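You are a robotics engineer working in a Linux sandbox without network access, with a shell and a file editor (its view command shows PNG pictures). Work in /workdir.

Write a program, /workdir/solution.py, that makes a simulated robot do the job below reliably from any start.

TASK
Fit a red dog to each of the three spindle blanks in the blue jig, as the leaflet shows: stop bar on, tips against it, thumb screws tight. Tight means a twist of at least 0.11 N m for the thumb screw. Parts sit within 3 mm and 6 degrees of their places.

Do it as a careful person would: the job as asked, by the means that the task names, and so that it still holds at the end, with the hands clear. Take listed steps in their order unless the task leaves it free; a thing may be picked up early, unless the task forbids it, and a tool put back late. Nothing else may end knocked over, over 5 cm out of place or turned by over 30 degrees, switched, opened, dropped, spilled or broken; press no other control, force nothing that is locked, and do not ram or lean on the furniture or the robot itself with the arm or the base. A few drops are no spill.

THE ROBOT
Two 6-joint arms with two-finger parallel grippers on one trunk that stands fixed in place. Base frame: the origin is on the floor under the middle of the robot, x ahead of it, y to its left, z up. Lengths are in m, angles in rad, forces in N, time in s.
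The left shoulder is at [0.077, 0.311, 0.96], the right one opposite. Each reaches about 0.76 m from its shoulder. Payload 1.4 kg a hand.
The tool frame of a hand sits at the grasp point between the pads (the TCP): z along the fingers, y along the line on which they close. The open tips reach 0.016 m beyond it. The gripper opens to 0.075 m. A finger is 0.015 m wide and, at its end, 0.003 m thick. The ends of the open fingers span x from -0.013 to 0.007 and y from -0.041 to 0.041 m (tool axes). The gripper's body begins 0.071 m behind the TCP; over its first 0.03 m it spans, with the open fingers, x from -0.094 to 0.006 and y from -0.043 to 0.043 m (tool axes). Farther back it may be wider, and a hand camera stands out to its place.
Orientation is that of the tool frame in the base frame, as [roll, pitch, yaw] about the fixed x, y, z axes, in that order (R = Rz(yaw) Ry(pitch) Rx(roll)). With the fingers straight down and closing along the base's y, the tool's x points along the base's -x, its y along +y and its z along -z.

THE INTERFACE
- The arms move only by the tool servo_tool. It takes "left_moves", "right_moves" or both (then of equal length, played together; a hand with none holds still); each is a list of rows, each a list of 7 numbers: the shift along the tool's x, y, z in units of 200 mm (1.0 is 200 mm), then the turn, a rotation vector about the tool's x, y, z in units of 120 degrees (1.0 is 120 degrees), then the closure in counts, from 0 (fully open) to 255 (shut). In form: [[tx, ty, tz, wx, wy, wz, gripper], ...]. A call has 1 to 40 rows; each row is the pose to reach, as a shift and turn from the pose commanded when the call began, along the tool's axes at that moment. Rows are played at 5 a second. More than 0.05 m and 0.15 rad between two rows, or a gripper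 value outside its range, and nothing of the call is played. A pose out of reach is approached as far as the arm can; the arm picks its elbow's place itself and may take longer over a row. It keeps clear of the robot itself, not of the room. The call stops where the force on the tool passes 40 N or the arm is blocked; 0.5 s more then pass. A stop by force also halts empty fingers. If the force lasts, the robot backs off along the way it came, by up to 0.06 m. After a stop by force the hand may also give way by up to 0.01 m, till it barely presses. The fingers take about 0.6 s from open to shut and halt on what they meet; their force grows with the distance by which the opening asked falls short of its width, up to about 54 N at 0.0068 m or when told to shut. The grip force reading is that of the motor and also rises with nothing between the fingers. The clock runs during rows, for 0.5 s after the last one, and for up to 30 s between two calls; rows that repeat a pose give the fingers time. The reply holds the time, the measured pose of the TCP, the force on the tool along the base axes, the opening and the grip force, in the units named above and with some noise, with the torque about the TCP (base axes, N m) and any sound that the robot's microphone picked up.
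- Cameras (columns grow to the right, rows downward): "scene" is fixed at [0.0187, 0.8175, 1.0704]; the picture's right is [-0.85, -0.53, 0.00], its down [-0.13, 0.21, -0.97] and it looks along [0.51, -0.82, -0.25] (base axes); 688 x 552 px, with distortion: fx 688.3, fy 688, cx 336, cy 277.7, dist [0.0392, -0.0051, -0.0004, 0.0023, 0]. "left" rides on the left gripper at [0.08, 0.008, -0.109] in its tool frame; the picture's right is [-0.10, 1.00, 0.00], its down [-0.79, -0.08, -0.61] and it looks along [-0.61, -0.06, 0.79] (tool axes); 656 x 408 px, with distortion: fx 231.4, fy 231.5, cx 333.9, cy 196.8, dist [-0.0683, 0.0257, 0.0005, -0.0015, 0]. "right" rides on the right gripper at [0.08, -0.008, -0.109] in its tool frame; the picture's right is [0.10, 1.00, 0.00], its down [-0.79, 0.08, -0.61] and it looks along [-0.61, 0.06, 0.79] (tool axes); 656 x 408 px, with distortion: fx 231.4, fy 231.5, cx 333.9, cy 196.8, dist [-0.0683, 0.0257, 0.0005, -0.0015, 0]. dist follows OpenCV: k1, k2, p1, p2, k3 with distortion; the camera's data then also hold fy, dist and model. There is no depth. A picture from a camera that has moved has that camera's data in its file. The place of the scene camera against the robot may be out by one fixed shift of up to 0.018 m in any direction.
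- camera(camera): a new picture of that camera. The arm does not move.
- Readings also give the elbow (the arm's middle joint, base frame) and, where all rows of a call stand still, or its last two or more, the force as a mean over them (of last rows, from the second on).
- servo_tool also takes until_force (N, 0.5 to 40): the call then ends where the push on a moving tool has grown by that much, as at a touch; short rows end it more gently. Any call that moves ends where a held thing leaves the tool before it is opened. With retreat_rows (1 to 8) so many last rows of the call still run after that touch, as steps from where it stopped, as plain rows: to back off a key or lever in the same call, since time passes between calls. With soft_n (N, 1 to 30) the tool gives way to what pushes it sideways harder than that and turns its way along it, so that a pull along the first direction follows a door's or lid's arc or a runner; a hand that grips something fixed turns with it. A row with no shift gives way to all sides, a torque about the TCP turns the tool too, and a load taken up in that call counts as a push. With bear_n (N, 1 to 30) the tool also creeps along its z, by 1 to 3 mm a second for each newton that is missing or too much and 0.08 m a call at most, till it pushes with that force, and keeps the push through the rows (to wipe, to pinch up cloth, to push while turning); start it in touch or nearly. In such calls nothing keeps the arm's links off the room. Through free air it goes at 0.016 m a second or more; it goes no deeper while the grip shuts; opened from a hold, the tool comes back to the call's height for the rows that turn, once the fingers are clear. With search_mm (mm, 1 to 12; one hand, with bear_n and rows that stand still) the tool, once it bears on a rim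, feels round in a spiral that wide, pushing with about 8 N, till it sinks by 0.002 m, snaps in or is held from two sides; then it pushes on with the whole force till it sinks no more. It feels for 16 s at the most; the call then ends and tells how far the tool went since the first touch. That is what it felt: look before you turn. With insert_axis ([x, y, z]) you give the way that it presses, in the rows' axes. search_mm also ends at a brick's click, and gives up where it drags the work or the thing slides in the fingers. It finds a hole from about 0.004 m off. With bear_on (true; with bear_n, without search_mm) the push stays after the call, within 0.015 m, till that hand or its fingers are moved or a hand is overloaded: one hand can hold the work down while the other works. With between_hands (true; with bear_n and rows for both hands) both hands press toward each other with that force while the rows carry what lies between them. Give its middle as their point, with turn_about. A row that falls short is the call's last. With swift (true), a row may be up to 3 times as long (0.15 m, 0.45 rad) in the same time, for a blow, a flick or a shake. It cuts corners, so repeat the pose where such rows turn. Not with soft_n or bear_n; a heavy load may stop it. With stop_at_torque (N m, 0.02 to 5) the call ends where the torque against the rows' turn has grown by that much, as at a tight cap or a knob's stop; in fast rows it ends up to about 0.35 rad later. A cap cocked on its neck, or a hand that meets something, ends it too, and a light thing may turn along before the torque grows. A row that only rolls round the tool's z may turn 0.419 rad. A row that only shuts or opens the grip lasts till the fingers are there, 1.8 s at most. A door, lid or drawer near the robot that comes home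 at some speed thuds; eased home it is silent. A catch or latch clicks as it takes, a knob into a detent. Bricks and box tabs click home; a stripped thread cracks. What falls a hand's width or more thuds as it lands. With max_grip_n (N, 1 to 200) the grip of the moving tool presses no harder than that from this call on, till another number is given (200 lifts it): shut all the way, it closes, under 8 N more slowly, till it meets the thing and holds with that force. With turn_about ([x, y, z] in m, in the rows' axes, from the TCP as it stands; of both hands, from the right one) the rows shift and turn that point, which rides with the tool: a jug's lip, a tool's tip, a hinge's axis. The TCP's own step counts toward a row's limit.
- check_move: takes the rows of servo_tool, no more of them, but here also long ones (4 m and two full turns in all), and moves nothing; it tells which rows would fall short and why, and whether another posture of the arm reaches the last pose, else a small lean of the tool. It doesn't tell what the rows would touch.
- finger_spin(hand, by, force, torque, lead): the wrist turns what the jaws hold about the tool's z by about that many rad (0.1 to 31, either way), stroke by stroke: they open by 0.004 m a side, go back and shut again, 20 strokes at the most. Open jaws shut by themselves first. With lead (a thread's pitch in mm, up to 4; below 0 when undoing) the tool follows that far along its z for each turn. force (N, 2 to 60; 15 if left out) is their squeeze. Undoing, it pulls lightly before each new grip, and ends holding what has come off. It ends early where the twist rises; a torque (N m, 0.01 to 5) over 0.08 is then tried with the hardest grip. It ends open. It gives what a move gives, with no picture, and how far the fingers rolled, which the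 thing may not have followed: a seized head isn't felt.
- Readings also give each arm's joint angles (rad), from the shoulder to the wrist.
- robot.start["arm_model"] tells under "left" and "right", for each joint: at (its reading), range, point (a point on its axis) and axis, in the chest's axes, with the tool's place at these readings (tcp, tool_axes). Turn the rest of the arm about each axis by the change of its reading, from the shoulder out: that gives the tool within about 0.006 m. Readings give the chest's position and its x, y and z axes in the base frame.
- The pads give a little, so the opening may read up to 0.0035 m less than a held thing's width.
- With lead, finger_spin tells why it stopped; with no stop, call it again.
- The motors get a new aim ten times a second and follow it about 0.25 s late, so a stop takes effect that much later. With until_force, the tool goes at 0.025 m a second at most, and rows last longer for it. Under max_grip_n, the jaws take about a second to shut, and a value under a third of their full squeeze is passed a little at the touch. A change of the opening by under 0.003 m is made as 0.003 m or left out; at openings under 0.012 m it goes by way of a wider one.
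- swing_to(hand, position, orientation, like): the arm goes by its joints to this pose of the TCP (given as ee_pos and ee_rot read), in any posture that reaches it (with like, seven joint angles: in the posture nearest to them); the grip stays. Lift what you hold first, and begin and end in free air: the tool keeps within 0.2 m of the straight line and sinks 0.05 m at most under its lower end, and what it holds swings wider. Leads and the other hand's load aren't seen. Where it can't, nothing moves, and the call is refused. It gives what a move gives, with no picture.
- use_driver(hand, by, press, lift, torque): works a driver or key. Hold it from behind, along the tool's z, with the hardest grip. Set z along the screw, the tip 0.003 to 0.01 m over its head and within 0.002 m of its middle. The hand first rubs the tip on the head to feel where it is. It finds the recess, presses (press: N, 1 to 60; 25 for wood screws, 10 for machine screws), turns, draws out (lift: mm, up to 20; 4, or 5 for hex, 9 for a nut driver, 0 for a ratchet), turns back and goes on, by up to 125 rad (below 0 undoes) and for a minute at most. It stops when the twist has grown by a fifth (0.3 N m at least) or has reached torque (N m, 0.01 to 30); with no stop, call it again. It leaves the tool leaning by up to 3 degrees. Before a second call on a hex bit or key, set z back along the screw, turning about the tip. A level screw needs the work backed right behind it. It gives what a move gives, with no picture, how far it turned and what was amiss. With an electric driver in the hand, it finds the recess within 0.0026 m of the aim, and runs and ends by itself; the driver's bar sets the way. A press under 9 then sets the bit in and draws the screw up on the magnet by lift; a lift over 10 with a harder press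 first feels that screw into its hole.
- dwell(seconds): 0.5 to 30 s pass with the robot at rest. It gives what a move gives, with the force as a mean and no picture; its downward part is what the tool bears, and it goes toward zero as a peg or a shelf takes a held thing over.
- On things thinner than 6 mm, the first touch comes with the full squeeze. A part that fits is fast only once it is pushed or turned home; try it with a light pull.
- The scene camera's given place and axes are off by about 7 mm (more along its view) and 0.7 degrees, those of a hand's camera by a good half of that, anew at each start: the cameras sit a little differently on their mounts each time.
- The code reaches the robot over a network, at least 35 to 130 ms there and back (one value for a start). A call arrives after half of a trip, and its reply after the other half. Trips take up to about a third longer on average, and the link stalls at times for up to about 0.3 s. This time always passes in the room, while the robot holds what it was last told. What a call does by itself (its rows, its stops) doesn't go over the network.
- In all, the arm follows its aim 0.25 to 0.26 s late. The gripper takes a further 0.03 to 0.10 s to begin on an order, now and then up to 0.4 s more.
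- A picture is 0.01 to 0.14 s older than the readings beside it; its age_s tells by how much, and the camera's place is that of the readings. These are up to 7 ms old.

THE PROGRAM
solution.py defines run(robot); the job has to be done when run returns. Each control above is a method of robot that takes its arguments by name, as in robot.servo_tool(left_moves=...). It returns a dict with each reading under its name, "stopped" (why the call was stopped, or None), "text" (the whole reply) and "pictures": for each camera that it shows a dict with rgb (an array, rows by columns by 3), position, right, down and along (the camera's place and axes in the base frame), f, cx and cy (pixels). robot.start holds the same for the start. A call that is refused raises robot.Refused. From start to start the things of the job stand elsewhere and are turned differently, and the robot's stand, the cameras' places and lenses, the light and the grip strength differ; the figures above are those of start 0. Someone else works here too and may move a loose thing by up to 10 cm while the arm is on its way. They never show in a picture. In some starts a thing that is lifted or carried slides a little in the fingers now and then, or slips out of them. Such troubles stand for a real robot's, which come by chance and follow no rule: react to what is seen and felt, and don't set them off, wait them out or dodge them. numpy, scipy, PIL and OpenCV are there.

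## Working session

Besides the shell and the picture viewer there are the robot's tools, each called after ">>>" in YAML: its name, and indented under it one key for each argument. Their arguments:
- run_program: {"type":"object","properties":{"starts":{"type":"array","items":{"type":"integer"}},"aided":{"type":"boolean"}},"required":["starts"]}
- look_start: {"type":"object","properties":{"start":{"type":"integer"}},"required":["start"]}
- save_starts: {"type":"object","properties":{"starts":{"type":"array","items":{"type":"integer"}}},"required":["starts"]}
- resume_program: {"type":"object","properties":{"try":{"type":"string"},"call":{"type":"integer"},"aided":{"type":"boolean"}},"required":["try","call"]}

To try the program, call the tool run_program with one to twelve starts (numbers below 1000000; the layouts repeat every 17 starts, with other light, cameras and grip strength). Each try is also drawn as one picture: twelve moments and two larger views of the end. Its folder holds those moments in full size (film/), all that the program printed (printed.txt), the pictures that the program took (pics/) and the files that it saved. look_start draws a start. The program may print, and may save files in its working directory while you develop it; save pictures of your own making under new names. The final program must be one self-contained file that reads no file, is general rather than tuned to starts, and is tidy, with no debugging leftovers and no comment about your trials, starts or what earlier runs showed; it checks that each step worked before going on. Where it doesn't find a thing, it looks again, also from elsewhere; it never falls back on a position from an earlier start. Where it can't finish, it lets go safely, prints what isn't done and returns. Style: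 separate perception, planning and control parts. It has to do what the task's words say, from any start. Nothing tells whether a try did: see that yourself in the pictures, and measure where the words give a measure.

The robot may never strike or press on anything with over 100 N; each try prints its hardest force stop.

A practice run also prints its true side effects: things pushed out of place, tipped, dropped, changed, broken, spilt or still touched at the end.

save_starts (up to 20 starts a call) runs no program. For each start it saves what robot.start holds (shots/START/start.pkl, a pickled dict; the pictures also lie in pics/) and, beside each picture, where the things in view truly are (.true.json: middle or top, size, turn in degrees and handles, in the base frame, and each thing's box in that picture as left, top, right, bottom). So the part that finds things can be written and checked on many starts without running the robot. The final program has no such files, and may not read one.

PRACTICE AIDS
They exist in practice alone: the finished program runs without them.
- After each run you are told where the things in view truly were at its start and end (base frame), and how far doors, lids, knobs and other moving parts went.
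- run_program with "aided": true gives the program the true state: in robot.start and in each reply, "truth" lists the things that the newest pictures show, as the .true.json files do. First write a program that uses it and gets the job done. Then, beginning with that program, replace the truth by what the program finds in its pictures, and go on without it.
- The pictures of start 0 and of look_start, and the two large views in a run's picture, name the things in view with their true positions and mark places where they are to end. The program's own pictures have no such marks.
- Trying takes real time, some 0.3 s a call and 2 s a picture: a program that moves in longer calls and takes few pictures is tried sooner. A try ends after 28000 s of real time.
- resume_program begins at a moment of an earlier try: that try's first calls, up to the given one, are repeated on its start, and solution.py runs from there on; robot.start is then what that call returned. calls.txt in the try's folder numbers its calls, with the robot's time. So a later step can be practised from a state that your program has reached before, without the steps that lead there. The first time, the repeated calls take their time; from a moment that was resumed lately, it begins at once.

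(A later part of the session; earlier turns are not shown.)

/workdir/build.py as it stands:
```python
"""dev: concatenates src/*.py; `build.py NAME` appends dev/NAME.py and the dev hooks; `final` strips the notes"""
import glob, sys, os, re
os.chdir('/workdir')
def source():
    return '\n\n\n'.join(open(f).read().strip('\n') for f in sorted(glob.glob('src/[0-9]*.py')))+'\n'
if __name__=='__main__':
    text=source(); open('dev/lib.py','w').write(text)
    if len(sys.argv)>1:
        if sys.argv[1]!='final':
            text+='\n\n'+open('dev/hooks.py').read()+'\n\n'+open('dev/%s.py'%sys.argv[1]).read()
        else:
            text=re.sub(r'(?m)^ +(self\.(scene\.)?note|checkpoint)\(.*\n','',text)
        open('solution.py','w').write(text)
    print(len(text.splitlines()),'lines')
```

```bash
cd /workdir; python3 build.py final; n=$(grep -n "# Control: one arm" solution.py | cut -d: -f1); sed -n "$n,+345p" solution.py
```

```text
2972 lines
# Control: one arm
# ======================================================================================

# For each joint: its play, how far it trails its aim while it turns, and its stiffness (N m/rad).
BACKLASH = np.array([2.0, 1.2, 0.6, 0.4, 1.0, 0.5]) / 1000
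JOINT_LAG = np.array([2.0, 12.5, 7.0, 6.5, 5.5, 3.7]) / 1000 + BACKLASH
JOINT_STIFFNESS = np.array([80, 80, 80, 10, 10, 10])
ROW_LIMIT, ROW_STRIDE, ROW_SWING = 40, 0.046, 0.138
WEIGHTS = {'bar': 1.3, 'dog': 0.6, 'blank': 0.65, 'screw': 0.35}  # in N


class Link:
    """The robot and its newest readings."""

    def __init__(self, robot):
        self.robot, self.reply = robot, robot.start

    def order(self, control, **arguments):
        try:
            self.reply = getattr(self.robot, control)(**arguments)
        except self.robot.Refused as refusal:
            raise Setback('the robot refused: %s' % refusal) from None


class Arm:
    """Moves one arm along true joint angles, making up for its offsets and its friction.

    aim holds the joint angles last commanded, and senses the ways in which the joints last turned.
    trim is the local correction that a picture gave; load is the held part, in the tool frame.
    """

    def __init__(self, link, side):
        self.link, self.side = link, side
        mount = inv(read_pose(link.reply, side)) @ picture_pose(link.reply['pictures'][side])
        self.calibration = Calibration(side, mount)
        self.ideal = self.calibration.ideal
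        self.senses = np.zeros(6)
        self.aim, self.opening, self.adrift = self.readings, WIDE_OPEN, True
        self.trim = np.eye(4)
        self.load = None

    def reading(self, name):
        return np.asarray(self.link.reply[self.side + '_' + name], float)

    @property
    def chain(self):
        return self.calibration.chain.moved(self.trim)

    @property
    def readings(self):
        """The motors' angles less the backlash, in the senses in which they last turned."""
        return self.ideal.joints(read_pose(self.link.reply, self.side)) - BACKLASH * self.senses

    @property
    def joints(self):
        """The true joint angles, as far as the calibration tells."""
        readings = self.readings
        return readings + self.calibration.errors(readings)

    @property
    def pose(self):
        return self.chain.tool(self.joints)

    @property
    def gap(self):
        return float(self.reading('finger_gap'))

    @property
    def is_empty(self):
        return self.gap < 1.5 * MM

    def held(self):
        """The load, where it is now."""
        return self.load.at(self.pose @ self.load.pose)

    def things(self):
        return arm_things(self.chain, self.joints, self.gap)

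    def readings_at(self, joints):
        """What the motors would read at some true joint angles."""
        return joints - self.calibration.errors(joints - self.chain.offsets)

    def trim_by(self, shot):
        """Takes a registered picture's word for where the hand is."""
        joints = shot.readings + self.calibration.errors(shot.readings)
        reckoned = self.calibration.chain.tool(joints) @ self.calibration.finger_mount
        self.trim = shot.pose @ inv(reckoned)

    def resume_control(self):
        """Aims the arm at where it is, so that its aim is known again."""
        pose = read_pose(self.link.reply, self.side)
        self.aim, self.adrift = self.ideal.joints(pose), True
        with contextlib.suppress(Setback):
            self.link.order('swing_to', hand=self.side, position=pose[:3, 3].tolist(),
                            orientation=self.reading('ee_rot').tolist())
            self.adrift = bool(self.link.reply['stopped'])

    def rows_to(self, aims):
        """The rows of servo_tool that lead from the present aim through some others."""
        moves = twist_between(np.eye(4), inv(self.ideal.tool(self.aim)) @ self.ideal.tool(aims))
        closure = round(255 * (1 - float(self.opening) / WIDE_OPEN))
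        return [[*(move[3:] / 0.2).tolist(), *(move[:3] / (120 * DEG)).tolist(), closure]
                for move in moves]

    def play(self, aims, **options):
        """Sends joint aims, one to a row; gives the reason if they were not all played."""
        steps = np.concatenate([resample(self.ideal, pair, ROW_STRIDE, ROW_SWING)[1:]
                                for pair in zip([self.aim, *aims], aims)])
        for first in range(0, len(steps), ROW_LIMIT):
            batch = steps[first:first + ROW_LIMIT]
            self.link.order('servo_tool', **{self.side + '_moves': self.rows_to(batch)}, **options)
            self.aim, reply = batch[-1], self.link.reply
            if reply['stopped'] or 'out of reach' in reply['text']:
                self.resume_control()
                return reply['stopped'] or 'out of reach'
        return None

    def force_lead(self, joints, force=0.0, lever=np.zeros(3)):
        """How far the aim must lead the soft joints to bear the load and push at a lever's end."""
        force = np.ones(3) * force
        wrench = np.concatenate([np.cross(lever, force), force], -1)
        wrench[..., 5] += WEIGHTS[self.load.kind] if self.load else 0.0
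        return (self.chain.jacobian(joints) @ wrench[..., None])[..., 0] / JOINT_STIFFNESS

    def leading(self, path, force):
        """Aims that lead the joints along a path, which begins where they are, against friction."""
        wanted = self.readings_at(path)
        pushes = self.force_lead(path, force)
        lead = np.clip(self.aim - wanted[0] - pushes[0], -JOINT_LAG, JOINT_LAG)
        anchor, aims = wanted[0], []
        for joints, push in zip(wanted[1:], pushes[1:]):
            moving = np.abs(joints - anchor) > 0.0005
            self.senses = np.where(moving, np.sign(joints - anchor), self.senses)
            lead = np.where(moving, self.senses * JOINT_LAG, lead)
            anchor = np.where(moving, joints, anchor)
            aims.append(anchor + lead + push)
        return aims

    def obey(self, aims):
        """Plays joint aims, and makes sure that the arm was not stopped and still has its load."""
        reason = self.play(aims)
        if reason:
            raise Setback('the %s arm was stopped (%s)' % (self.side, reason))
        if self.load and self.is_empty:
            raise Setback('the %s has slipped out of the hand' % self.load.kind)

    def follow(self, *legs, stride=0.035, force=0.0):
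        """Goes through lists of joint waypoints, and comes to rest after each."""
        if self.adrift:
            self.resume_control()
        path, swing = [self.joints], min(12 * stride, 0.12)
        for waypoints in legs:
            path += [*resample(self.chain, [path[-1], *waypoints], stride, swing)[1:]]
            path += path[-1:]
        self.obey(self.leading(np.array(path), force))

    def joints_for(self, poses):
        joints = self.chain.joints(poses)
        if self.chain.room(np.atleast_2d(joints)).min() < -0.1:
            raise Setback('out of the %s arm\'s reach' % self.side)
        return joints

    def glide(self, *poses, stride=0.006, force=0.0):
        """Goes from tool pose to tool pose in straight lines, pushing with a force."""
        legs = [self.joints_for(straight(*ends)[1:]) for ends in zip((self.pose, *poses), poses)]
        self.follow(*legs, stride=stride, force=force)

    def settle(self, pose):
        """Goes to a tool pose in free air, and again while friction leaves the hand off it."""
        for _ in range(6):
            self.glide(pose)
            self.relax()
            if norm((self.pose - pose)[:3, 3]) < 1.5 * MM:
                return

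    def relax(self):
        """Stops pushing."""
        self.play([self.readings + self.force_lead(self.joints)] * 2)

    def push(self, forces, point):
        """Pushes from where the hand is with each of some forces in turn, at a point."""
        bearing = self.force_lead(self.joints)
        leads = self.force_lead(self.joints, np.array(forces), point - self.pose[:3, 3]) - bearing
        aims = self.readings + bearing + leads + JOINT_LAG * np.tanh(leads / JOINT_LAG)
        self.senses = np.where(np.abs(leads[-1]) > JOINT_LAG, np.sign(leads[-1]), self.senses)
        self.obey(aims)

    def picture(self, bystanders):
        """A shot of the hand's camera, placed by the readings."""
        picture = self.link.robot.camera(camera=self.side)['pictures'][self.side]
        readings = self.ideal.joints(picture_pose(picture) @ inv(self.calibration.given_mount))
        shot = Shot(picture, self.side, readings - BACKLASH * self.senses, self.gap, bystanders)
        self.calibration.place(shot)
        shot.pose = self.trim @ shot.pose
        return shot

    def set_opening(self, opening, force=None):
        """Opens or shuts the jaws; a force limits their squeeze from now on."""
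        self.opening = min(opening, WIDE_OPEN)
        rows = 3 + int(abs(opening - self.gap) / 0.025)
        self.play([self.aim] * rows, **({'max_grip_n': force} if force else {}))


# ======================================================================================
# Control: both arms among the things
# ======================================================================================

def patch(middle, half=0.08, height=0.05):
    """Points spread over a square above the table."""
    return grid(*[np.linspace(-half, half, 5)] * 2, [TABLE_TOP + height]) + np.r_[middle[:2], 0]


class Cell:
    """Moves the arms clear of everything, and keeps the scene up to date with their cameras."""

    def __init__(self, robot):
        self.link = Link(robot)
        self.arms = [Arm(self.link, side) for side in SIDES]
        self.scene = Scene()
        self.unseen = [Thing('unknown', np.eye(4))]

    @property
    def chains(self):
        return [arm.calibration.chain for arm in self.arms]

    def other(self, arm):
        return self.arms[arm is self.arms[0]]

    def mover(self, arm, extra=()):
        """An arm for the planner, which is to shun the other arm and some extra things."""
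        other = self.other(arm)
        shunned = other.things() + list(extra) + ([other.held()] if other.load else [])
        obstacles = self.scene.things + self.unseen + [FURNITURE]
        return Mover(arm.chain, arm.gap, obstacles, shunned, arm.load)

    def travel(self, arm, joints):
        """Takes an arm to a posture along a clear route."""
        route = self.mover(arm).route(arm.joints, joints)
        arm.follow(route[1:])

    def park(self, arm):
        arm.trim = np.eye(4)
        if np.abs(arm.joints - rest_joints(arm.chain)).max() > 0.15:
            self.travel(arm, rest_joints(arm.chain))

    def make_room(self, arm):
        """Parks the other arm; this one goes back first if it bars the way."""
        try:
            self.park(self.other(arm))
        except Setback:
            self.park(arm)
            self.park(self.other(arm))

    def shoot(self, arm):
        return arm.picture(self.other(arm).things())

    def point_camera(self, arm, probes, reach, eyes=(), keep_off=()):
        """Turns a camera on some points, from a side unlike those of some other eyes."""
        arm.trim = np.eye(4)
        for joints in viewpoints(self.mover(arm, keep_off), arm.calibration.mount, arm.joints,
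                                 probes, reach, eyes):
            try:
                route = self.mover(arm).route(arm.joints, joints)
            except Setback:
                continue
            arm.follow(route[1:])
            arm.play([arm.aim])
            return
        raise Setback('no viewpoint for the %s camera' % arm.side)

    def look(self, arm, probes, reach, earlier=()):
        """A picture of some points, from a side unlike those of some earlier shots."""
        self.point_camera(arm, probes, reach, [shot.eye for shot in earlier])
        return self.shoot(arm)

    def wanted(self):
        """How many parts of each kind have to be somewhere on the table."""
        held = [arm.load.kind for arm in self.arms if arm.load]
        return {name: kind.count - held.count(name) for name, kind in PARTS.items()}

    def take_in(self, arm, shot):
        """Looks for the fittings not yet found, and calibrates the cameras on those in view."""
        own = arm.calibration
        own.place(shot)
        for names in (('jig',), BOARDS):
            if names == ('jig',) or len(own.sightings) > 2:
                self.scene.find_fittings(names, shot)
            for fitting in self.scene.all(*names):
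                spread = 0.012 if len(own.sightings) > 3 else 0.06
                sighting = self.scene.sight(shot, fitting, spread)
                if sighting:
                    own.sightings.append(sighting)
                    calibrate([each.calibration for each in self.arms])
                    own.place(shot)

    def survey_with(self, arm):
        """Calibrates one arm and its camera while it looks over its side of the table.

        It looks at its fingers at three openings, for the jig until that is found, at the jig
        from three sides, and then over the rest of its side, again until a board is found there.
        """
        side, shots = np.array([1, arm.chain.sign]), []

        def look_at(middle, half, reach, earlier=()):
            shots.append(self.look(arm, patch(middle, half), reach, earlier))
            return shots[-1]

        for opening, spot in ((0.02, (0.5, 0.1)), (0.045, (0.55, 0.0)), (WIDE_OPEN, (0.5, 0.25))):
            arm.set_opening(opening)
            look_at(spot * side, 0.08, (0.3, 0.4), shots)
        arm.calibration.fit_mount(shots)
        for shot in list(shots):
            self.take_in(arm, shot)
        for spot in ((0.5, -0.15), (0.45, 0.0), (0.62, 0.15), (0.4, 0.3)):
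            if not self.scene.one('jig'):
                self.take_in(arm, look_at(spot * side, 0.08, (0.25, 0.4), shots))
        if not self.scene.one('jig'):
            raise Setback('the jig was not found')
        for _ in range(3):
            self.take_in(arm, look_at(self.scene.one('jig').middle, 0.06, (0.2, 0.3), shots[3:]))
        for spot in ((0.62, 0.25), (0.42, 0.38), (0.36, 0.12)):
            self.take_in(arm, look_at(spot * side, 0.08, (0.22, 0.35)))
        for spot in ((0.5, 0.2), (0.5, 0.35), (0.55, 0.1), (0.4, 0.25)):
            if not self.scene.one(BOARDS[arm.side == 'right']):
                self.take_in(arm, look_at(spot * side, 0.08, (0.22, 0.35), shots[6:]))
        self.park(arm)
        return shots

    def survey(self):
        """Calibrates both arms and finds the things; the topmost parts come last in the scene."""
        shots = [shot for arm in self.arms for shot in self.survey_with(arm)]
        for shot in shots:
            self.arms[SIDES.index(shot.side)].calibration.place(shot)
        self.scene.find_leaflet(shots)
        self.scene.update(shots, self.wanted())
        self.scene.things.sort(key=lambda thing: thing.middle[2])
        if self.scene.one('leaflet'):
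            self.unseen = []


# ======================================================================================
# Control: taking parts up, carrying them and setting them down
# ======================================================================================

# How well a part's pose is known after a close look, in the hand, and just after it was gripped.
INSPECTED = stiffness(1.5 * DEG, 1.2 * MM)
```

```bash
cd /workdir; n=$(grep -n "# Control: taking parts up" solution.py | cut -d: -f1); sed -n "$n,\$p" solution.py
```

```text
# Control: taking parts up, carrying them and setting them down
# ======================================================================================

# How well a part's pose is known after a close look, in the hand, and just after it was gripped.
INSPECTED = stiffness(1.5 * DEG, 1.2 * MM)
HELD = stiffness(2 * DEG, 2 * MM)
IN_JAWS = stiffness(np.array([3, 12, 3]) * DEG, np.array([2.5, 0.6, 2.5]) * MM)

LIFT = {'bar': 0.035, 'dog': 0.05, 'blank': 0.03, 'screw': 0.035}
HARDEST_GRIP = 200
LOOKING_GAP = 0.06
SEARCH_SPOTS = grid((0.3, 0.46, 0.62), np.arange(-0.45, 0.46, 0.18))


def probes_on(part):
    """A few dozen points of a part that a camera should see."""
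    points = part.shape.points
    return carry(part.pose, points[::len(points) // 40])


class Handler(Cell):
    """Moves parts about the cell."""

    def __init__(self, robot):
        super().__init__(robot)
        self.last_seen = SEARCH_SPOTS.mean(0)
        self.random = np.random.default_rng(0)

    def look_twice(self, probes, reach):
        """Two pictures of some points, from different sides, by the nearer arm."""
        arm = min(self.arms, key=lambda arm: norm(arm.chain.base[:3, 3] - probes.mean(0)))
        self.make_room(arm)
        arm.set_opening(LOOKING_GAP)
        first = self.look(arm, probes, reach)
        return [first, self.look(arm, probes, reach, [first])]

    def search(self, kind):
        """Looks over the table, outward from where a part was last seen, until none is missing."""
        spots = SEARCH_SPOTS + self.random.uniform(-0.03, 0.03, SEARCH_SPOTS.shape)
        for spot in [self.last_seen, *spots[np.argsort(norm(spots - self.last_seen, axis=1))]]:
            if len(self.scene.all(kind)) >= PARTS[kind].count:
                return
            with contextlib.suppress(Setback):
                shots = self.look_twice(patch(spot, 0.07, 0.02), (0.18, 0.3))
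                self.scene.update(shots, self.wanted())

    def inspect(self, part):
        """Looks closely at a loose part; gives it as it lies now."""
        self.last_seen, kind = part.middle[:2], part.kind
        shots = self.look_twice(probes_on(part), (0.13, 0.25))
        self.scene.register(shots)
        self.scene.things.remove(part)
        fit = self.scene.recognise(kind, part.pose[:3, 3], shots, [part.pose])
        part = self.scene.adopt(kind, fit)
        self.scene.update(shots, self.wanted())
        if part not in self.scene.things:
            raise Setback('the %s is not where it was' % kind)
        return part

    def take(self, arm, part, transfer):
        """Grips a part, steering by the hand's camera, and lifts it."""
        self.make_room(arm)
        approach, up = inv(part.pose) @ transfer.tool, way_out(transfer.tool)
        arm.trim = np.eye(4)
        self.travel(arm, arm.joints_for(shift(HOVER * up) @ transfer.tool))
        arm.set_opening(transfer.opening)
        for height, move in ((0.4 * HOVER, arm.glide), (0, arm.settle)):
            shot = self.shoot(arm)
            self.scene.locate(shot)
            lost = self.scene.shows(shot, part) and not self.scene.track([shot], part, INSPECTED)
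            if lost or norm((part.pose @ approach - transfer.tool)[:3, 3]) > 0.01:
                raise Setback('the %s is not where it was' % part.kind)
            arm.trim_by(shot)
            move(shift(height * up) @ part.pose @ approach)
        if norm((part.pose @ approach - arm.pose)[:3, 3]) > 0.012:
            raise Setback('the hand does not get to the %s' % part.kind)
        arm.set_opening(0, HARDEST_GRIP)
        if arm.is_empty or not -5.5 * MM < arm.gap - transfer.width < 2.5 * MM:
            arm.set_opening(max(transfer.opening, arm.gap + SIDE_ROOM))
            raise Setback('the jaws did not meet the %s as planned' % part.kind)
        self.scene.things.remove(part)
        miss = np.clip((inv(arm.pose) @ part.pose @ approach)[:3, 3], -4 * MM, 4 * MM)
        arm.load = part.at(shift(miss * [1, 0, 1]) @ inv(transfer.grip))
        self.lift(arm)

    def lift(self, arm):
        """Lifts the load clear and sees how it is held; a blank is first drawn out of its dog."""
        part = arm.held()
        for dog in self.scene.all('dog') if part.kind == 'blank' else ():
            *aside, along = carry(inv(part.pose), dog.pose[:3, 3])
            draw = along + (BLANK_LENGTH / 2 + 12) * MM
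            if norm(aside) < 5 * MM and 0 < draw < 0.04:
                arm.glide(shift(draw * part.pose[:3, 2]) @ arm.pose, stride=0.003)
        arm.glide(shift(LIFT[part.kind] * Z) @ arm.pose)
        self.check_hold(arm)

    def check_hold(self, arm):
        """Sees how the load lies in the jaws."""
        shot = self.shoot(arm)
        shot.pose, shot.bystanders = arm.calibration.finger_mount, []
        near = np.arange(-6, 7, 1.5) * MM
        poses = turn(Y, np.arange(-24, 25, 6) * DEG) @ arm.load.pose
        guesses = try_poses([shot], arm.load.kind, poses, grid(near, [0], near), [], 1)
        fits = [align([shot], [arm.load.at(pose)], [IN_JAWS], shot_weights=[FIXED])
                for pose in [arm.load.pose] + best_few(guesses, 3, 0.003, 8 * DEG)]
        fit = likeliest(fits, arm.load.pose)
        arm.load.pose = fit.poses[1]

    def way_in(self, arm, place):
        """The poses along which the arm can bring its load to a place, if it can."""
        hold = Grips(inv(arm.load.pose)[None], np.array([arm.gap]), np.zeros(1))
        return Deliveries(arm.chain, place, hold, self.scene.things + [FURNITURE], True).best(0)

    def bring(self, arm, way):
        """Carries the load to the start of its way in."""
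        self.make_room(arm)
        arm.trim = np.eye(4)
        self.travel(arm, arm.joints_for(way[0] @ inv(arm.load.pose)))

    def watch(self, arm, way):
        """Has the other camera watch the load on its way in, if it can."""
        helper, tools = self.other(arm), way @ inv(arm.load.pose)
        keep_off = [thing for tool in (tools[1], shift(HOVER * Z) @ tools[0])
                    for thing in arm_things(arm.chain, arm.chain.joints(tool), arm.gap)]
        probes, own_eye = probes_on(arm.load.at(way[1])), (tools[1] @ arm.calibration.mount)[:3, 3]
        if arm.load.kind == 'screw':
            probes = probes[probes[:, 2] < way[1, 2, 3] - HEAD_HEIGHT * MM]
        helper.set_opening(LOOKING_GAP)
        for reach in ((0.12, 0.36), (0.3, 0.48)):
            with contextlib.suppress(Setback):
                self.point_camera(helper, probes, reach, [own_eye], keep_off)
                return

    def both_shots(self, arm):
        """Pictures of both cameras, the arm's own first, placed by the jig."""
        shots = [self.shoot(arm), self.shoot(self.other(arm))]
        for shot in shots:
            self.scene.locate(shot, [arm.held()] if arm.load else [])
        return shots

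    def observe(self, arm, pressing=False):
        """Measures the load against the jig, and steers by that unless pressing bends the hand."""
        shots, trim = self.both_shots(arm), arm.trim
        arm.trim_by(shots[0])
        shots[1].bystanders, part = arm.things(), arm.held()
        slipped = arm.pose @ turn(Y, np.arange(-20, 21, 4) * DEG) @ arm.load.pose
        if not self.scene.track(shots, part, HELD, slipped):
            raise Setback('the %s is not in the hand as expected' % part.kind)
        if pressing:
            arm.trim = trim
        else:
            arm.load.pose = inv(arm.pose) @ part.pose
        return part.pose

    def move_load(self, arm, *poses, stride=0.004, force=0.0):
        """Moves the load, rather than the tool, from pose to pose."""
        arm.glide(*(pose @ inv(arm.load.pose) for pose in poses), stride=stride, force=force)

    def let_go(self, arm):
        """Opens the jaws a little and draws them off the part; gives the part."""
        part = arm.held()
        self.scene.things.append(part)
        self.last_seen, arm.load = part.middle[:2], None
        arm.set_opening(arm.gap + SIDE_ROOM + MM)
        arm.glide(shift(HOVER * way_out(arm.pose)) @ arm.pose)
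        return part

    def set_aside(self, arm, places=()):
        """Lays the load on the table: at the first of some places that it can reach, or anyhow."""
        anyhow = upright_releases(arm.chain, arm.load, self.scene.things)
        for place in itertools.chain(places, anyhow):
            way = self.way_in(arm, place)
            if way is not None:
                self.bring(arm, way)
                tool = way[-1] @ inv(arm.load.pose)
                sunk = TABLE_TOP - skin_of(hand_things(tool, arm.gap))[:, 2].min()
                arm.glide(shift(max(sunk, 0) * Z) @ tool, stride=0.004, force=-Z)
                arm.relax()
                self.let_go(arm).pose = way[-1]
                return
        raise Setback('the %s cannot be laid down' % arm.load.kind)

    def withdraw(self, arm):
        """Gets a hand out from among the things, and takes stock of what it holds."""
        arm.resume_control()
        if arm.load and arm.is_empty:
            self.last_seen, arm.load = arm.pose[:2, 3], None
        if arm.gap < 0.03 and not arm.load and arm.reading('grip_force') > 5:
            arm.set_opening(arm.gap + SIDE_ROOM)
        for _ in range(3):
            if distances(carry(arm.pose, self.mover(arm).points), self.scene.things + [FURNITURE],
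                         HOVER).min() > 0.015:
                break
            if arm.load:
                self.lift(arm)
            else:
                arm.glide(shift(HOVER * way_out(arm.pose)) @ arm.pose)
        if arm.load:
            self.check_hold(arm)


# ======================================================================================
# Control: fitting the parts into the jig
# ======================================================================================

LEAN = 7 * DEG  # of a part whose tip feels for a hole
DOG_TIP = -DOG_TAIL * MM * Z
TIP_GAP = 1.2 * MM  # the most that may be measured between the bar and a tip that touches it
IN_THREAD = stiffness(1 * DEG, np.array([0.4, 0.4, 2]) * MM)

# Grips (N) and twists (N m) for the screws. A twist counts from the reading of a screw that runs
# freely, which is the joints' friction; the tight one leaves a margin over the 0.11 N m asked for.
LIGHT_GRIP, FIRM_GRIP, GRIP_STEP = 8, 27, 9
SEATED_TWIST, TIGHT_TWIST = 0.06, 0.16


def raised(pose, height):
    """A pose some mm higher."""
    return shift(height * MM * Z) @ pose


class Fitter(Handler):
    """Seats held parts, pushes the blanks home and tightens the screws.

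    Each seat method begins at the start of a way in, with the other camera on it, and ends ready
    to let go.
    """

    def seat_bar(self, arm, way):
        """Lowers the bar over the chamfered pins."""
        entry, bias = raised(way[-1], PIN_TOP - PIN_BLOCK_TOP), np.zeros(3)
        wiggle = [1.5 * sway - 3 * Z for sway in (0 * X, X, Y, -X, -Y, X, Y, -X, -Y, 0 * X)]
        for _ in range(5):
            self.move_load(arm, raised(entry, 18), shift(bias) @ raised(entry, 10))
            self.observe(arm)
            self.move_load(arm, shift(bias) @ raised(entry, -4), stride=0.003)
            arm.push(wiggle, entry[:3, 3])
            miss = self.observe(arm, pressing=True)[:3, 3] - entry[:3, 3]
            if miss[2] < -3.5 * MM:
                self.move_load(arm, raised(way[-1], -1), force=-2 * Z)
                arm.relax()
                return
            arm.relax()
            bias[:2] -= 0.3 * miss[:2]
        raise Setback('the bar does not go on the pins')

    def feel_in(self, arm, entry, tip, directions, short, snug):
        """Lands a tip leaning, short of a hole, and drags it on until its low edge has dropped in.

        entry is the part's pose with the tip in the hole's mouth. There is one try for each of
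        the directions of the drag; snug is how far off the middle a tip that is in may be.
        """
        mouth = carry(entry, tip)
        for direction in directions:
            leaning = swivel(entry, mouth, LEAN * np.cross(Z, direction))
            leaning = shift(-short * direction) @ leaning
            self.move_load(arm, raised(leaning, 20), raised(leaning, 11))
            self.observe(arm)
            self.move_load(arm, raised(leaning, -1.5), stride=0.003)
            arm.push([drag * direction - 2 * Z for drag in (0, 1, 1.5, 2, 2.5, 3, 3.5, 3.5)],
                     carry(arm.held().pose, tip))
            miss = carry(self.observe(arm, pressing=True), tip) - mouth
            depth, aside = -miss[2], norm(miss[:2])
            if depth > 0.8 * MM and aside < (6 * MM if depth > 3 * MM else snug + 0.4 * depth):
                return
            arm.relax()
        raise Setback('the %s does not find its hole' % arm.load.kind)

    def seat_dog(self, arm, way):
        """Feels the dog's tail into a corner of its slot and lowers it."""
        entry = raised(way[-1], SLOT_TOP - BORE_HEIGHT + DOG_TAIL)
        corners = unit(grid((-1, 1), (-1, 1), [0])) @ self.scene.one('jig').pose[:3, :3].T
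        inward = sorted(corners, key=lambda corner: corner @ (entry - arm.chain.base)[:3, 3])
        self.feel_in(arm, entry, DOG_TIP, inward[:2] * 2, 3 * MM, 1.3 * MM)
        self.move_load(arm, raised(entry, -5), raised(way[-1], -1), stride=0.003, force=-2.5 * Z)
        arm.relax()

    def seat_blank(self, arm, way):
        """Lays the blank in its notches and slides it through the dog."""
        laid, ahead = way[-2], -way[-1][:3, 2]
        self.move_load(arm, raised(laid, 20), raised(laid, 11))
        self.observe(arm)
        self.move_load(arm, raised(laid, -1), stride=0.003, force=-Z)
        self.move_load(arm, way[-1], stride=0.002, force=2 * ahead - 2 * Z)
        for push in (3, 4, 5, 5):
            if (arm.held().pose - way[-1])[:3, 3] @ ahead > -5 * MM:
                arm.relax()
                return
            arm.push([push * ahead - Z] * 3, arm.pose[:3, 3])
        raise Setback('the blank does not slide through the dog')

    def is_home(self, blank, slot):
        """Sees whether the tip of a blank is against the bar."""
        home = blank_pose(self.scene.one('jig'), slot, 0)
        shots = self.look_twice(probes_on(blank.at(home)), (0.13, 0.25))
        short = self.scene.gauge_along(shots, blank, home, np.arange(-2, 20, 0.25) * MM)
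        if short < TIP_GAP:
            blank.pose = home
        return short < TIP_GAP

    def push_home(self, blank, slot):
        """Pushes a blank by its collar until the tip is against the bar."""
        home = blank_pose(self.scene.one('jig'), slot, 0)
        obstacles = self.scene.others(blank) + [FURNITURE]
        arm, path, _ = min(((arm, *plan_push(arm.calibration.chain, home, obstacles))
                            for arm in self.arms), key=lambda plan: plan[2])
        if path is None:
            raise Setback('there is no way to push the blank')
        hover, behind, touch = path
        for overtravel in (10, 16, 22):
            self.make_room(arm)
            arm.set_opening(0, LIGHT_GRIP)
            arm.trim = np.eye(4)
            self.travel(arm, arm.joints_for(hover))
            shot = self.shoot(arm)
            self.scene.locate(shot)
            arm.trim_by(shot)
            arm.glide(behind)
            arm.glide(shift(-overtravel * MM * home[:3, 2]) @ touch, stride=0.003)
            arm.glide(behind, hover)
            if self.is_home(blank, slot):
                return
        raise Setback('the blank does not come up to the bar')

    def seat_screw(self, arm, way):
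        """Stands the screw in the mouth of the threaded hole."""
        entry = raised(way[-1], SCREW_START)
        inward = unit((arm.chain.base - entry)[:3, 3] * [1, 1, 0])
        directions = turn(Z, np.array([0, 0, 40, -40, 0]) * DEG)[:, :3, :3] @ inward
        self.feel_in(arm, entry, SCREW_TIP * MM * Z, directions, 1.5 * MM, 0.9 * MM)
        self.move_load(arm, raised(entry, -3), way[-1], stride=0.003, force=-2.5 * Z)
        arm.relax()

    def gauge(self, arm, screw, dog):
        """How deep a screw stands in its dog, in mm; the hand steers by the same picture."""
        shot = self.shoot(arm)
        self.scene.locate(shot)
        arm.trim_by(shot)
        if not self.scene.track([shot], screw, IN_THREAD):
            raise Setback('the screw is not seen in its dog')
        depth = screw_depth(dog, screw.pose)
        screw.pose = screw_pose(dog, depth)
        return depth

    def stroke(self, arm, path, grip, limit=np.inf):
        """Turns a screw along a path and goes back open; gives the twist.

        The stroke ends early where two readings in a row pass a limit.
        """
        arm.set_opening(0, grip)
        twists, done = [], 1
        for leg in np.array_split(path[1:], max(len(path) // 4, 2) if limit < np.inf else 1):
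            arm.follow(leg, force=-1.5 * Z)
            twists, done = twists[-1:] + [arm.reading('moment')[2]], done + len(leg)
            if len(twists) == 2 and min(twists) > limit:
                break
        arm.relax()
        arm.set_opening(TURNING_GAP)
        arm.follow(path[:done][::-1])
        return min(twists)

    def straddle(self, screw, dog):
        """Brings open jaws down around a screw's head; gives the arm and its stroke."""
        obstacles = self.scene.others(screw) + [FURNITURE]
        arm, grips, merit = max(((arm, *plan_strokes(arm.calibration.chain, dog, obstacles))
                                 for arm in self.arms), key=lambda plan: plan[2])
        if not merit:
            raise Setback('there is no way to turn the screw')
        self.make_room(arm)
        arm.set_opening(TURNING_GAP)
        arm.trim = np.eye(4)
        self.travel(arm, arm.joints_for(raised(screw.pose @ grips[0], 28)))
        for height in (12, 0):
            self.gauge(arm, screw, dog)
            arm.glide(raised(screw.pose @ grips[0], height))
        return arm, grips

    def tighten(self, screw, dog):
        """Runs a screw in with a light grip, which slips at the seat, then with ever firmer ones.

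        It is tight once it is seen to be down on the blank and is felt to bear the twist.
        """
        screw.pose = screw_pose(dog, screw_depth(dog, screw.pose))
        arm, grips = self.straddle(screw, dog)
        depths, twists, grip = [screw_depth(dog, screw.pose)], [0.0], LIGHT_GRIP
        for _ in range(45):
            path, running = arm.joints_for(screw.pose @ grips), np.median(twists)
            firm = grip > LIGHT_GRIP
            twist = self.stroke(arm, path, grip, running + TIGHT_TWIST if firm else np.inf)
            twists += [] if firm else [twist]
            depths.append(self.gauge(arm, screw, dog))
            near_seat = depths[-1] > SCREW_END - 1.5
            if firm and near_seat and twist > running + TIGHT_TWIST:
                arm.glide(shift(HOVER * way_out(arm.pose)) @ arm.pose)
                return
            if near_seat and twist > running + SEATED_TWIST:
                grip = max(grip + GRIP_STEP, FIRM_GRIP)
            elif not (firm and near_seat):
                stalled = len(depths) > 3 and depths[-1] < depths[-4] + 0.3
                grip = FIRM_GRIP if stalled else LIGHT_GRIP
        raise Setback('the screw does not come tight')


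# ======================================================================================
# The job
# ======================================================================================

ATTEMPTS = 15  # at one step
TIME_LIMIT = 4500  # in seconds of the robot's clock

# A computation that fails on an unusable picture or reading counts as a setback, too.
SETBACKS = (Setback, ArithmeticError, LookupError, ValueError)


class Job(Fitter):
    """Works through the steps of the leaflet, and starts a step over after a setback.

    For the step at hand it counts the setbacks, keeps the tool poses at which a part was taken,
    and counts how often the present hold has failed to seat it (fumbles).
    """

    def __init__(self, robot):
        super().__init__(robot)
        self.done, self.setbacks, self.fumbles = 0, 0, 0
        self.dogs, self.blanks, self.tried = {}, {}, []

    def lying_in(self, place):
        """The loose parts that are at a place already, or nearly."""
        return [part for part in self.scene.loose(place.kind)
                if norm((part.pose - place.pose)[:3, 3]) < 0.025]

    def choose(self, place):
        """The part that was last seen or handled; another one after many setbacks."""
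        self.search(place.kind)
        parts = self.lying_in(place) or self.scene.loose(place.kind)
        if not parts:
            raise Setback('no %s was found' % place.kind)
        return parts[-1 - self.setbacks // 3 % len(parts)]

    def staging(self, arm, place, planned):
        """Places at which to lay the load down for a better grip, a planned one first."""
        yield from planned
        grips, obstacles = GRIPS[place.kind], self.scene.things + [FURNITURE]
        deliveries = [Deliveries(chain, place, grips, obstacles) for chain in self.chains]
        for _, aside in staging_places(self.chains, arm.held(), deliveries, obstacles):
            yield aside

    def put(self, place, seat):
        """Gets a part into a place, by way of the table if it needs another grip, and gives it."""
        for _ in range(5):
            arm, planned = next((arm for arm in self.arms if arm.load), None), []
            if arm is None:
                part = self.inspect(self.choose(place))
                if place.holds(part):
                    return part
                obstacles = self.scene.others(part) + [FURNITURE]
                k, transfer = plan_transfer(self.chains, part, place, obstacles, self.tried)
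                arm, planned = self.arms[k], [] if transfer.place is place else [transfer.place]
                self.tried, self.fumbles = self.tried + [transfer.tool], 0
                self.take(arm, part, transfer)
            way = self.way_in(arm, place) if self.fumbles < 2 else None
            self.fumbles += 1
            if way is None:
                self.set_aside(arm, self.staging(arm, place, planned))
                continue
            self.bring(arm, way)
            self.watch(arm, way)
            seat(arm, way)
            part = self.let_go(arm)
            seen = self.scene.track(self.both_shots(arm), part, HELD, [place.home(part.pose)])
            if seen and place.holds(part):
                return part
        raise Setback('the %s does not get into its place' % place.kind)

    def fit_bar(self):
        place = bar_place(self.scene.one('jig'))
        bar = self.put(place, self.seat_bar)
        bar.pose, bar.seated = place.home(bar.pose), True

    def fit_dog(self, slot):
        place = dog_place(self.scene.one('jig'), slot)
        dog = self.dogs[slot] = self.put(place, self.seat_dog)
        dog.pose, dog.seated = place.home(dog.pose), True

    def fit_blank(self, slot):
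        place = blank_place(self.scene.one('jig'), slot)
        blank = self.blanks[slot] = self.put(place, self.seat_blank)
        self.push_home(blank, slot)
        blank.seated = True

    def check_tip(self, slot):
        """Makes sure that a blank still lies against the bar before it is clamped."""
        blank = self.blanks[slot]
        blank.seated = blank.seated and self.is_home(blank, slot)
        if not blank.seated:
            self.fit_blank(slot)

    def fit_screw(self, slot):
        screw = self.put(screw_place(self.dogs[slot]), self.seat_screw)
        self.tighten(screw, self.dogs[slot])
        screw.seated = True

    def steps(self):
        """The name of each step, its method and that method's arguments."""
        steps = [('finding the things', self.survey), ('stop bar', self.fit_bar)]
        for stage in ({'dog': self.fit_dog}, {'blank': self.fit_blank},
                      {'tip': self.check_tip, 'thumb screw': self.fit_screw}):
            steps += [(where + ' ' + what, method, slot)
                      for where, slot in zip(('far', 'middle', 'near'), SLOT_X)
                      for what, method in stage.items()]
        return steps

    def recover(self):
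        """Gets both hands clear after a setback, an empty one first."""
        for arm in sorted(self.arms, key=lambda arm: arm.load is not None):
            with contextlib.suppress(*SETBACKS):
                self.withdraw(arm)
                if not arm.load:
                    self.park(arm)

    def work(self):
        """Does the steps in their order; gives the names of those that are not done."""
        steps = self.steps()
        while (self.done < len(steps) and self.setbacks < ATTEMPTS
               and self.link.reply['clock'] < TIME_LIMIT):
            name, method, *arguments = steps[self.done]
            try:
                method(*arguments)
                self.done, self.setbacks, self.tried = self.done + 1, 0, []
            except SETBACKS as setback:
                print('%s: %s' % (name, setback))
                self.setbacks += 1
                self.recover()
        return [name for name, *_ in steps[self.done:]]

    def stand_back(self):
        """Lays down whatever is still held and takes both hands clear."""
        for arm in sorted(self.arms, key=lambda arm: arm.load is None) * 2:
            try:
                if arm.load:
                    self.set_aside(arm)
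                self.park(arm)
            except SETBACKS:
                self.recover()


def run(robot):
    """Does the job, takes the hands clear and tells what is left undone."""
    job = Job(robot)
    undone = job.work()
    job.stand_back()
    print('Not done: ' + ', '.join(undone) if undone else 'All three dogs are fitted and tight.')
```

```bash
cd /workdir && cp -r src backup/src7 2>/dev/null; python3 build.py final && wc -l solution.py && md5sum solution.py && python3 -m py_compile solution.py && head -60 solution.py && free -g && df -h /workdir
```

```text
2972 lines
2972 solution.py
0083230e91db8a11bc666cb6a2cd7da2  solution.py
"""Fits three carrier dogs to three spindle blanks in the setting jig.

Order of work: stop bar, dogs, blanks, thumb screws. The hand cameras locate every thing by
fitting its outline, and the jig serves as the target that calibrates them.

The parts of this file:
    Basics      geometry, the arms' kinematics, and drawings of the things and of the hands
    Perception  from pictures to the poses of the hands and of the things
    Planning    clear routes, viewpoints, grips and strokes; nothing here moves the robot
    Control     the arms' motions, and the skills that are made of them
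    The job     the steps in their order, and what is done after a setback

Lengths are in metres and angles in radians, except in the drawings of the things (mm).
A pose is a 4 x 4 matrix in the base frame; a twist is a rotation vector and a shift.
"""
import contextlib
import copy
import functools
import itertools
from dataclasses import dataclass

import cv2
import numpy as np
from scipy.spatial import ConvexHull, cKDTree
from scipy.spatial.transform import Rotation

MM = 0.001
DEG = np.pi / 180
X, Y, Z = np.eye(3)
SIDES = ('left', 'right')
TABLE_TOP = 0.74
inv = np.linalg.inv
norm = np.linalg.norm


class Setback(Exception):
    """A step did not work out."""


# ======================================================================================
# Basics: geometry and kinematics
# ======================================================================================

def unit(v):
    v = np.asarray(v, float)
    return v / (norm(v, axis=-1, keepdims=True) + 1e-12)


def across(axis):
    """Two unit vectors square to an axis and to each other."""
    first = unit(np.cross(axis, np.eye(3)[np.argmin(np.abs(axis))]))
    return first, np.cross(unit(axis), first)


def shift(vector):
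    """The pose of a shift, or the poses of many."""
    vector = np.asarray(vector, float)
    pose = np.tile(np.eye(4), vector.shape[:-1] + (1, 1))
    pose[..., :3, 3] = vector
    return pose
               total        used        free      shared  buff/cache   available
Mem:               3           0           3           0           0           3
Swap:              0           0           0
Filesystem      Size  Used Avail Use% Mounted on
/dev/vda        252G  2.8G   79G   4% /
```

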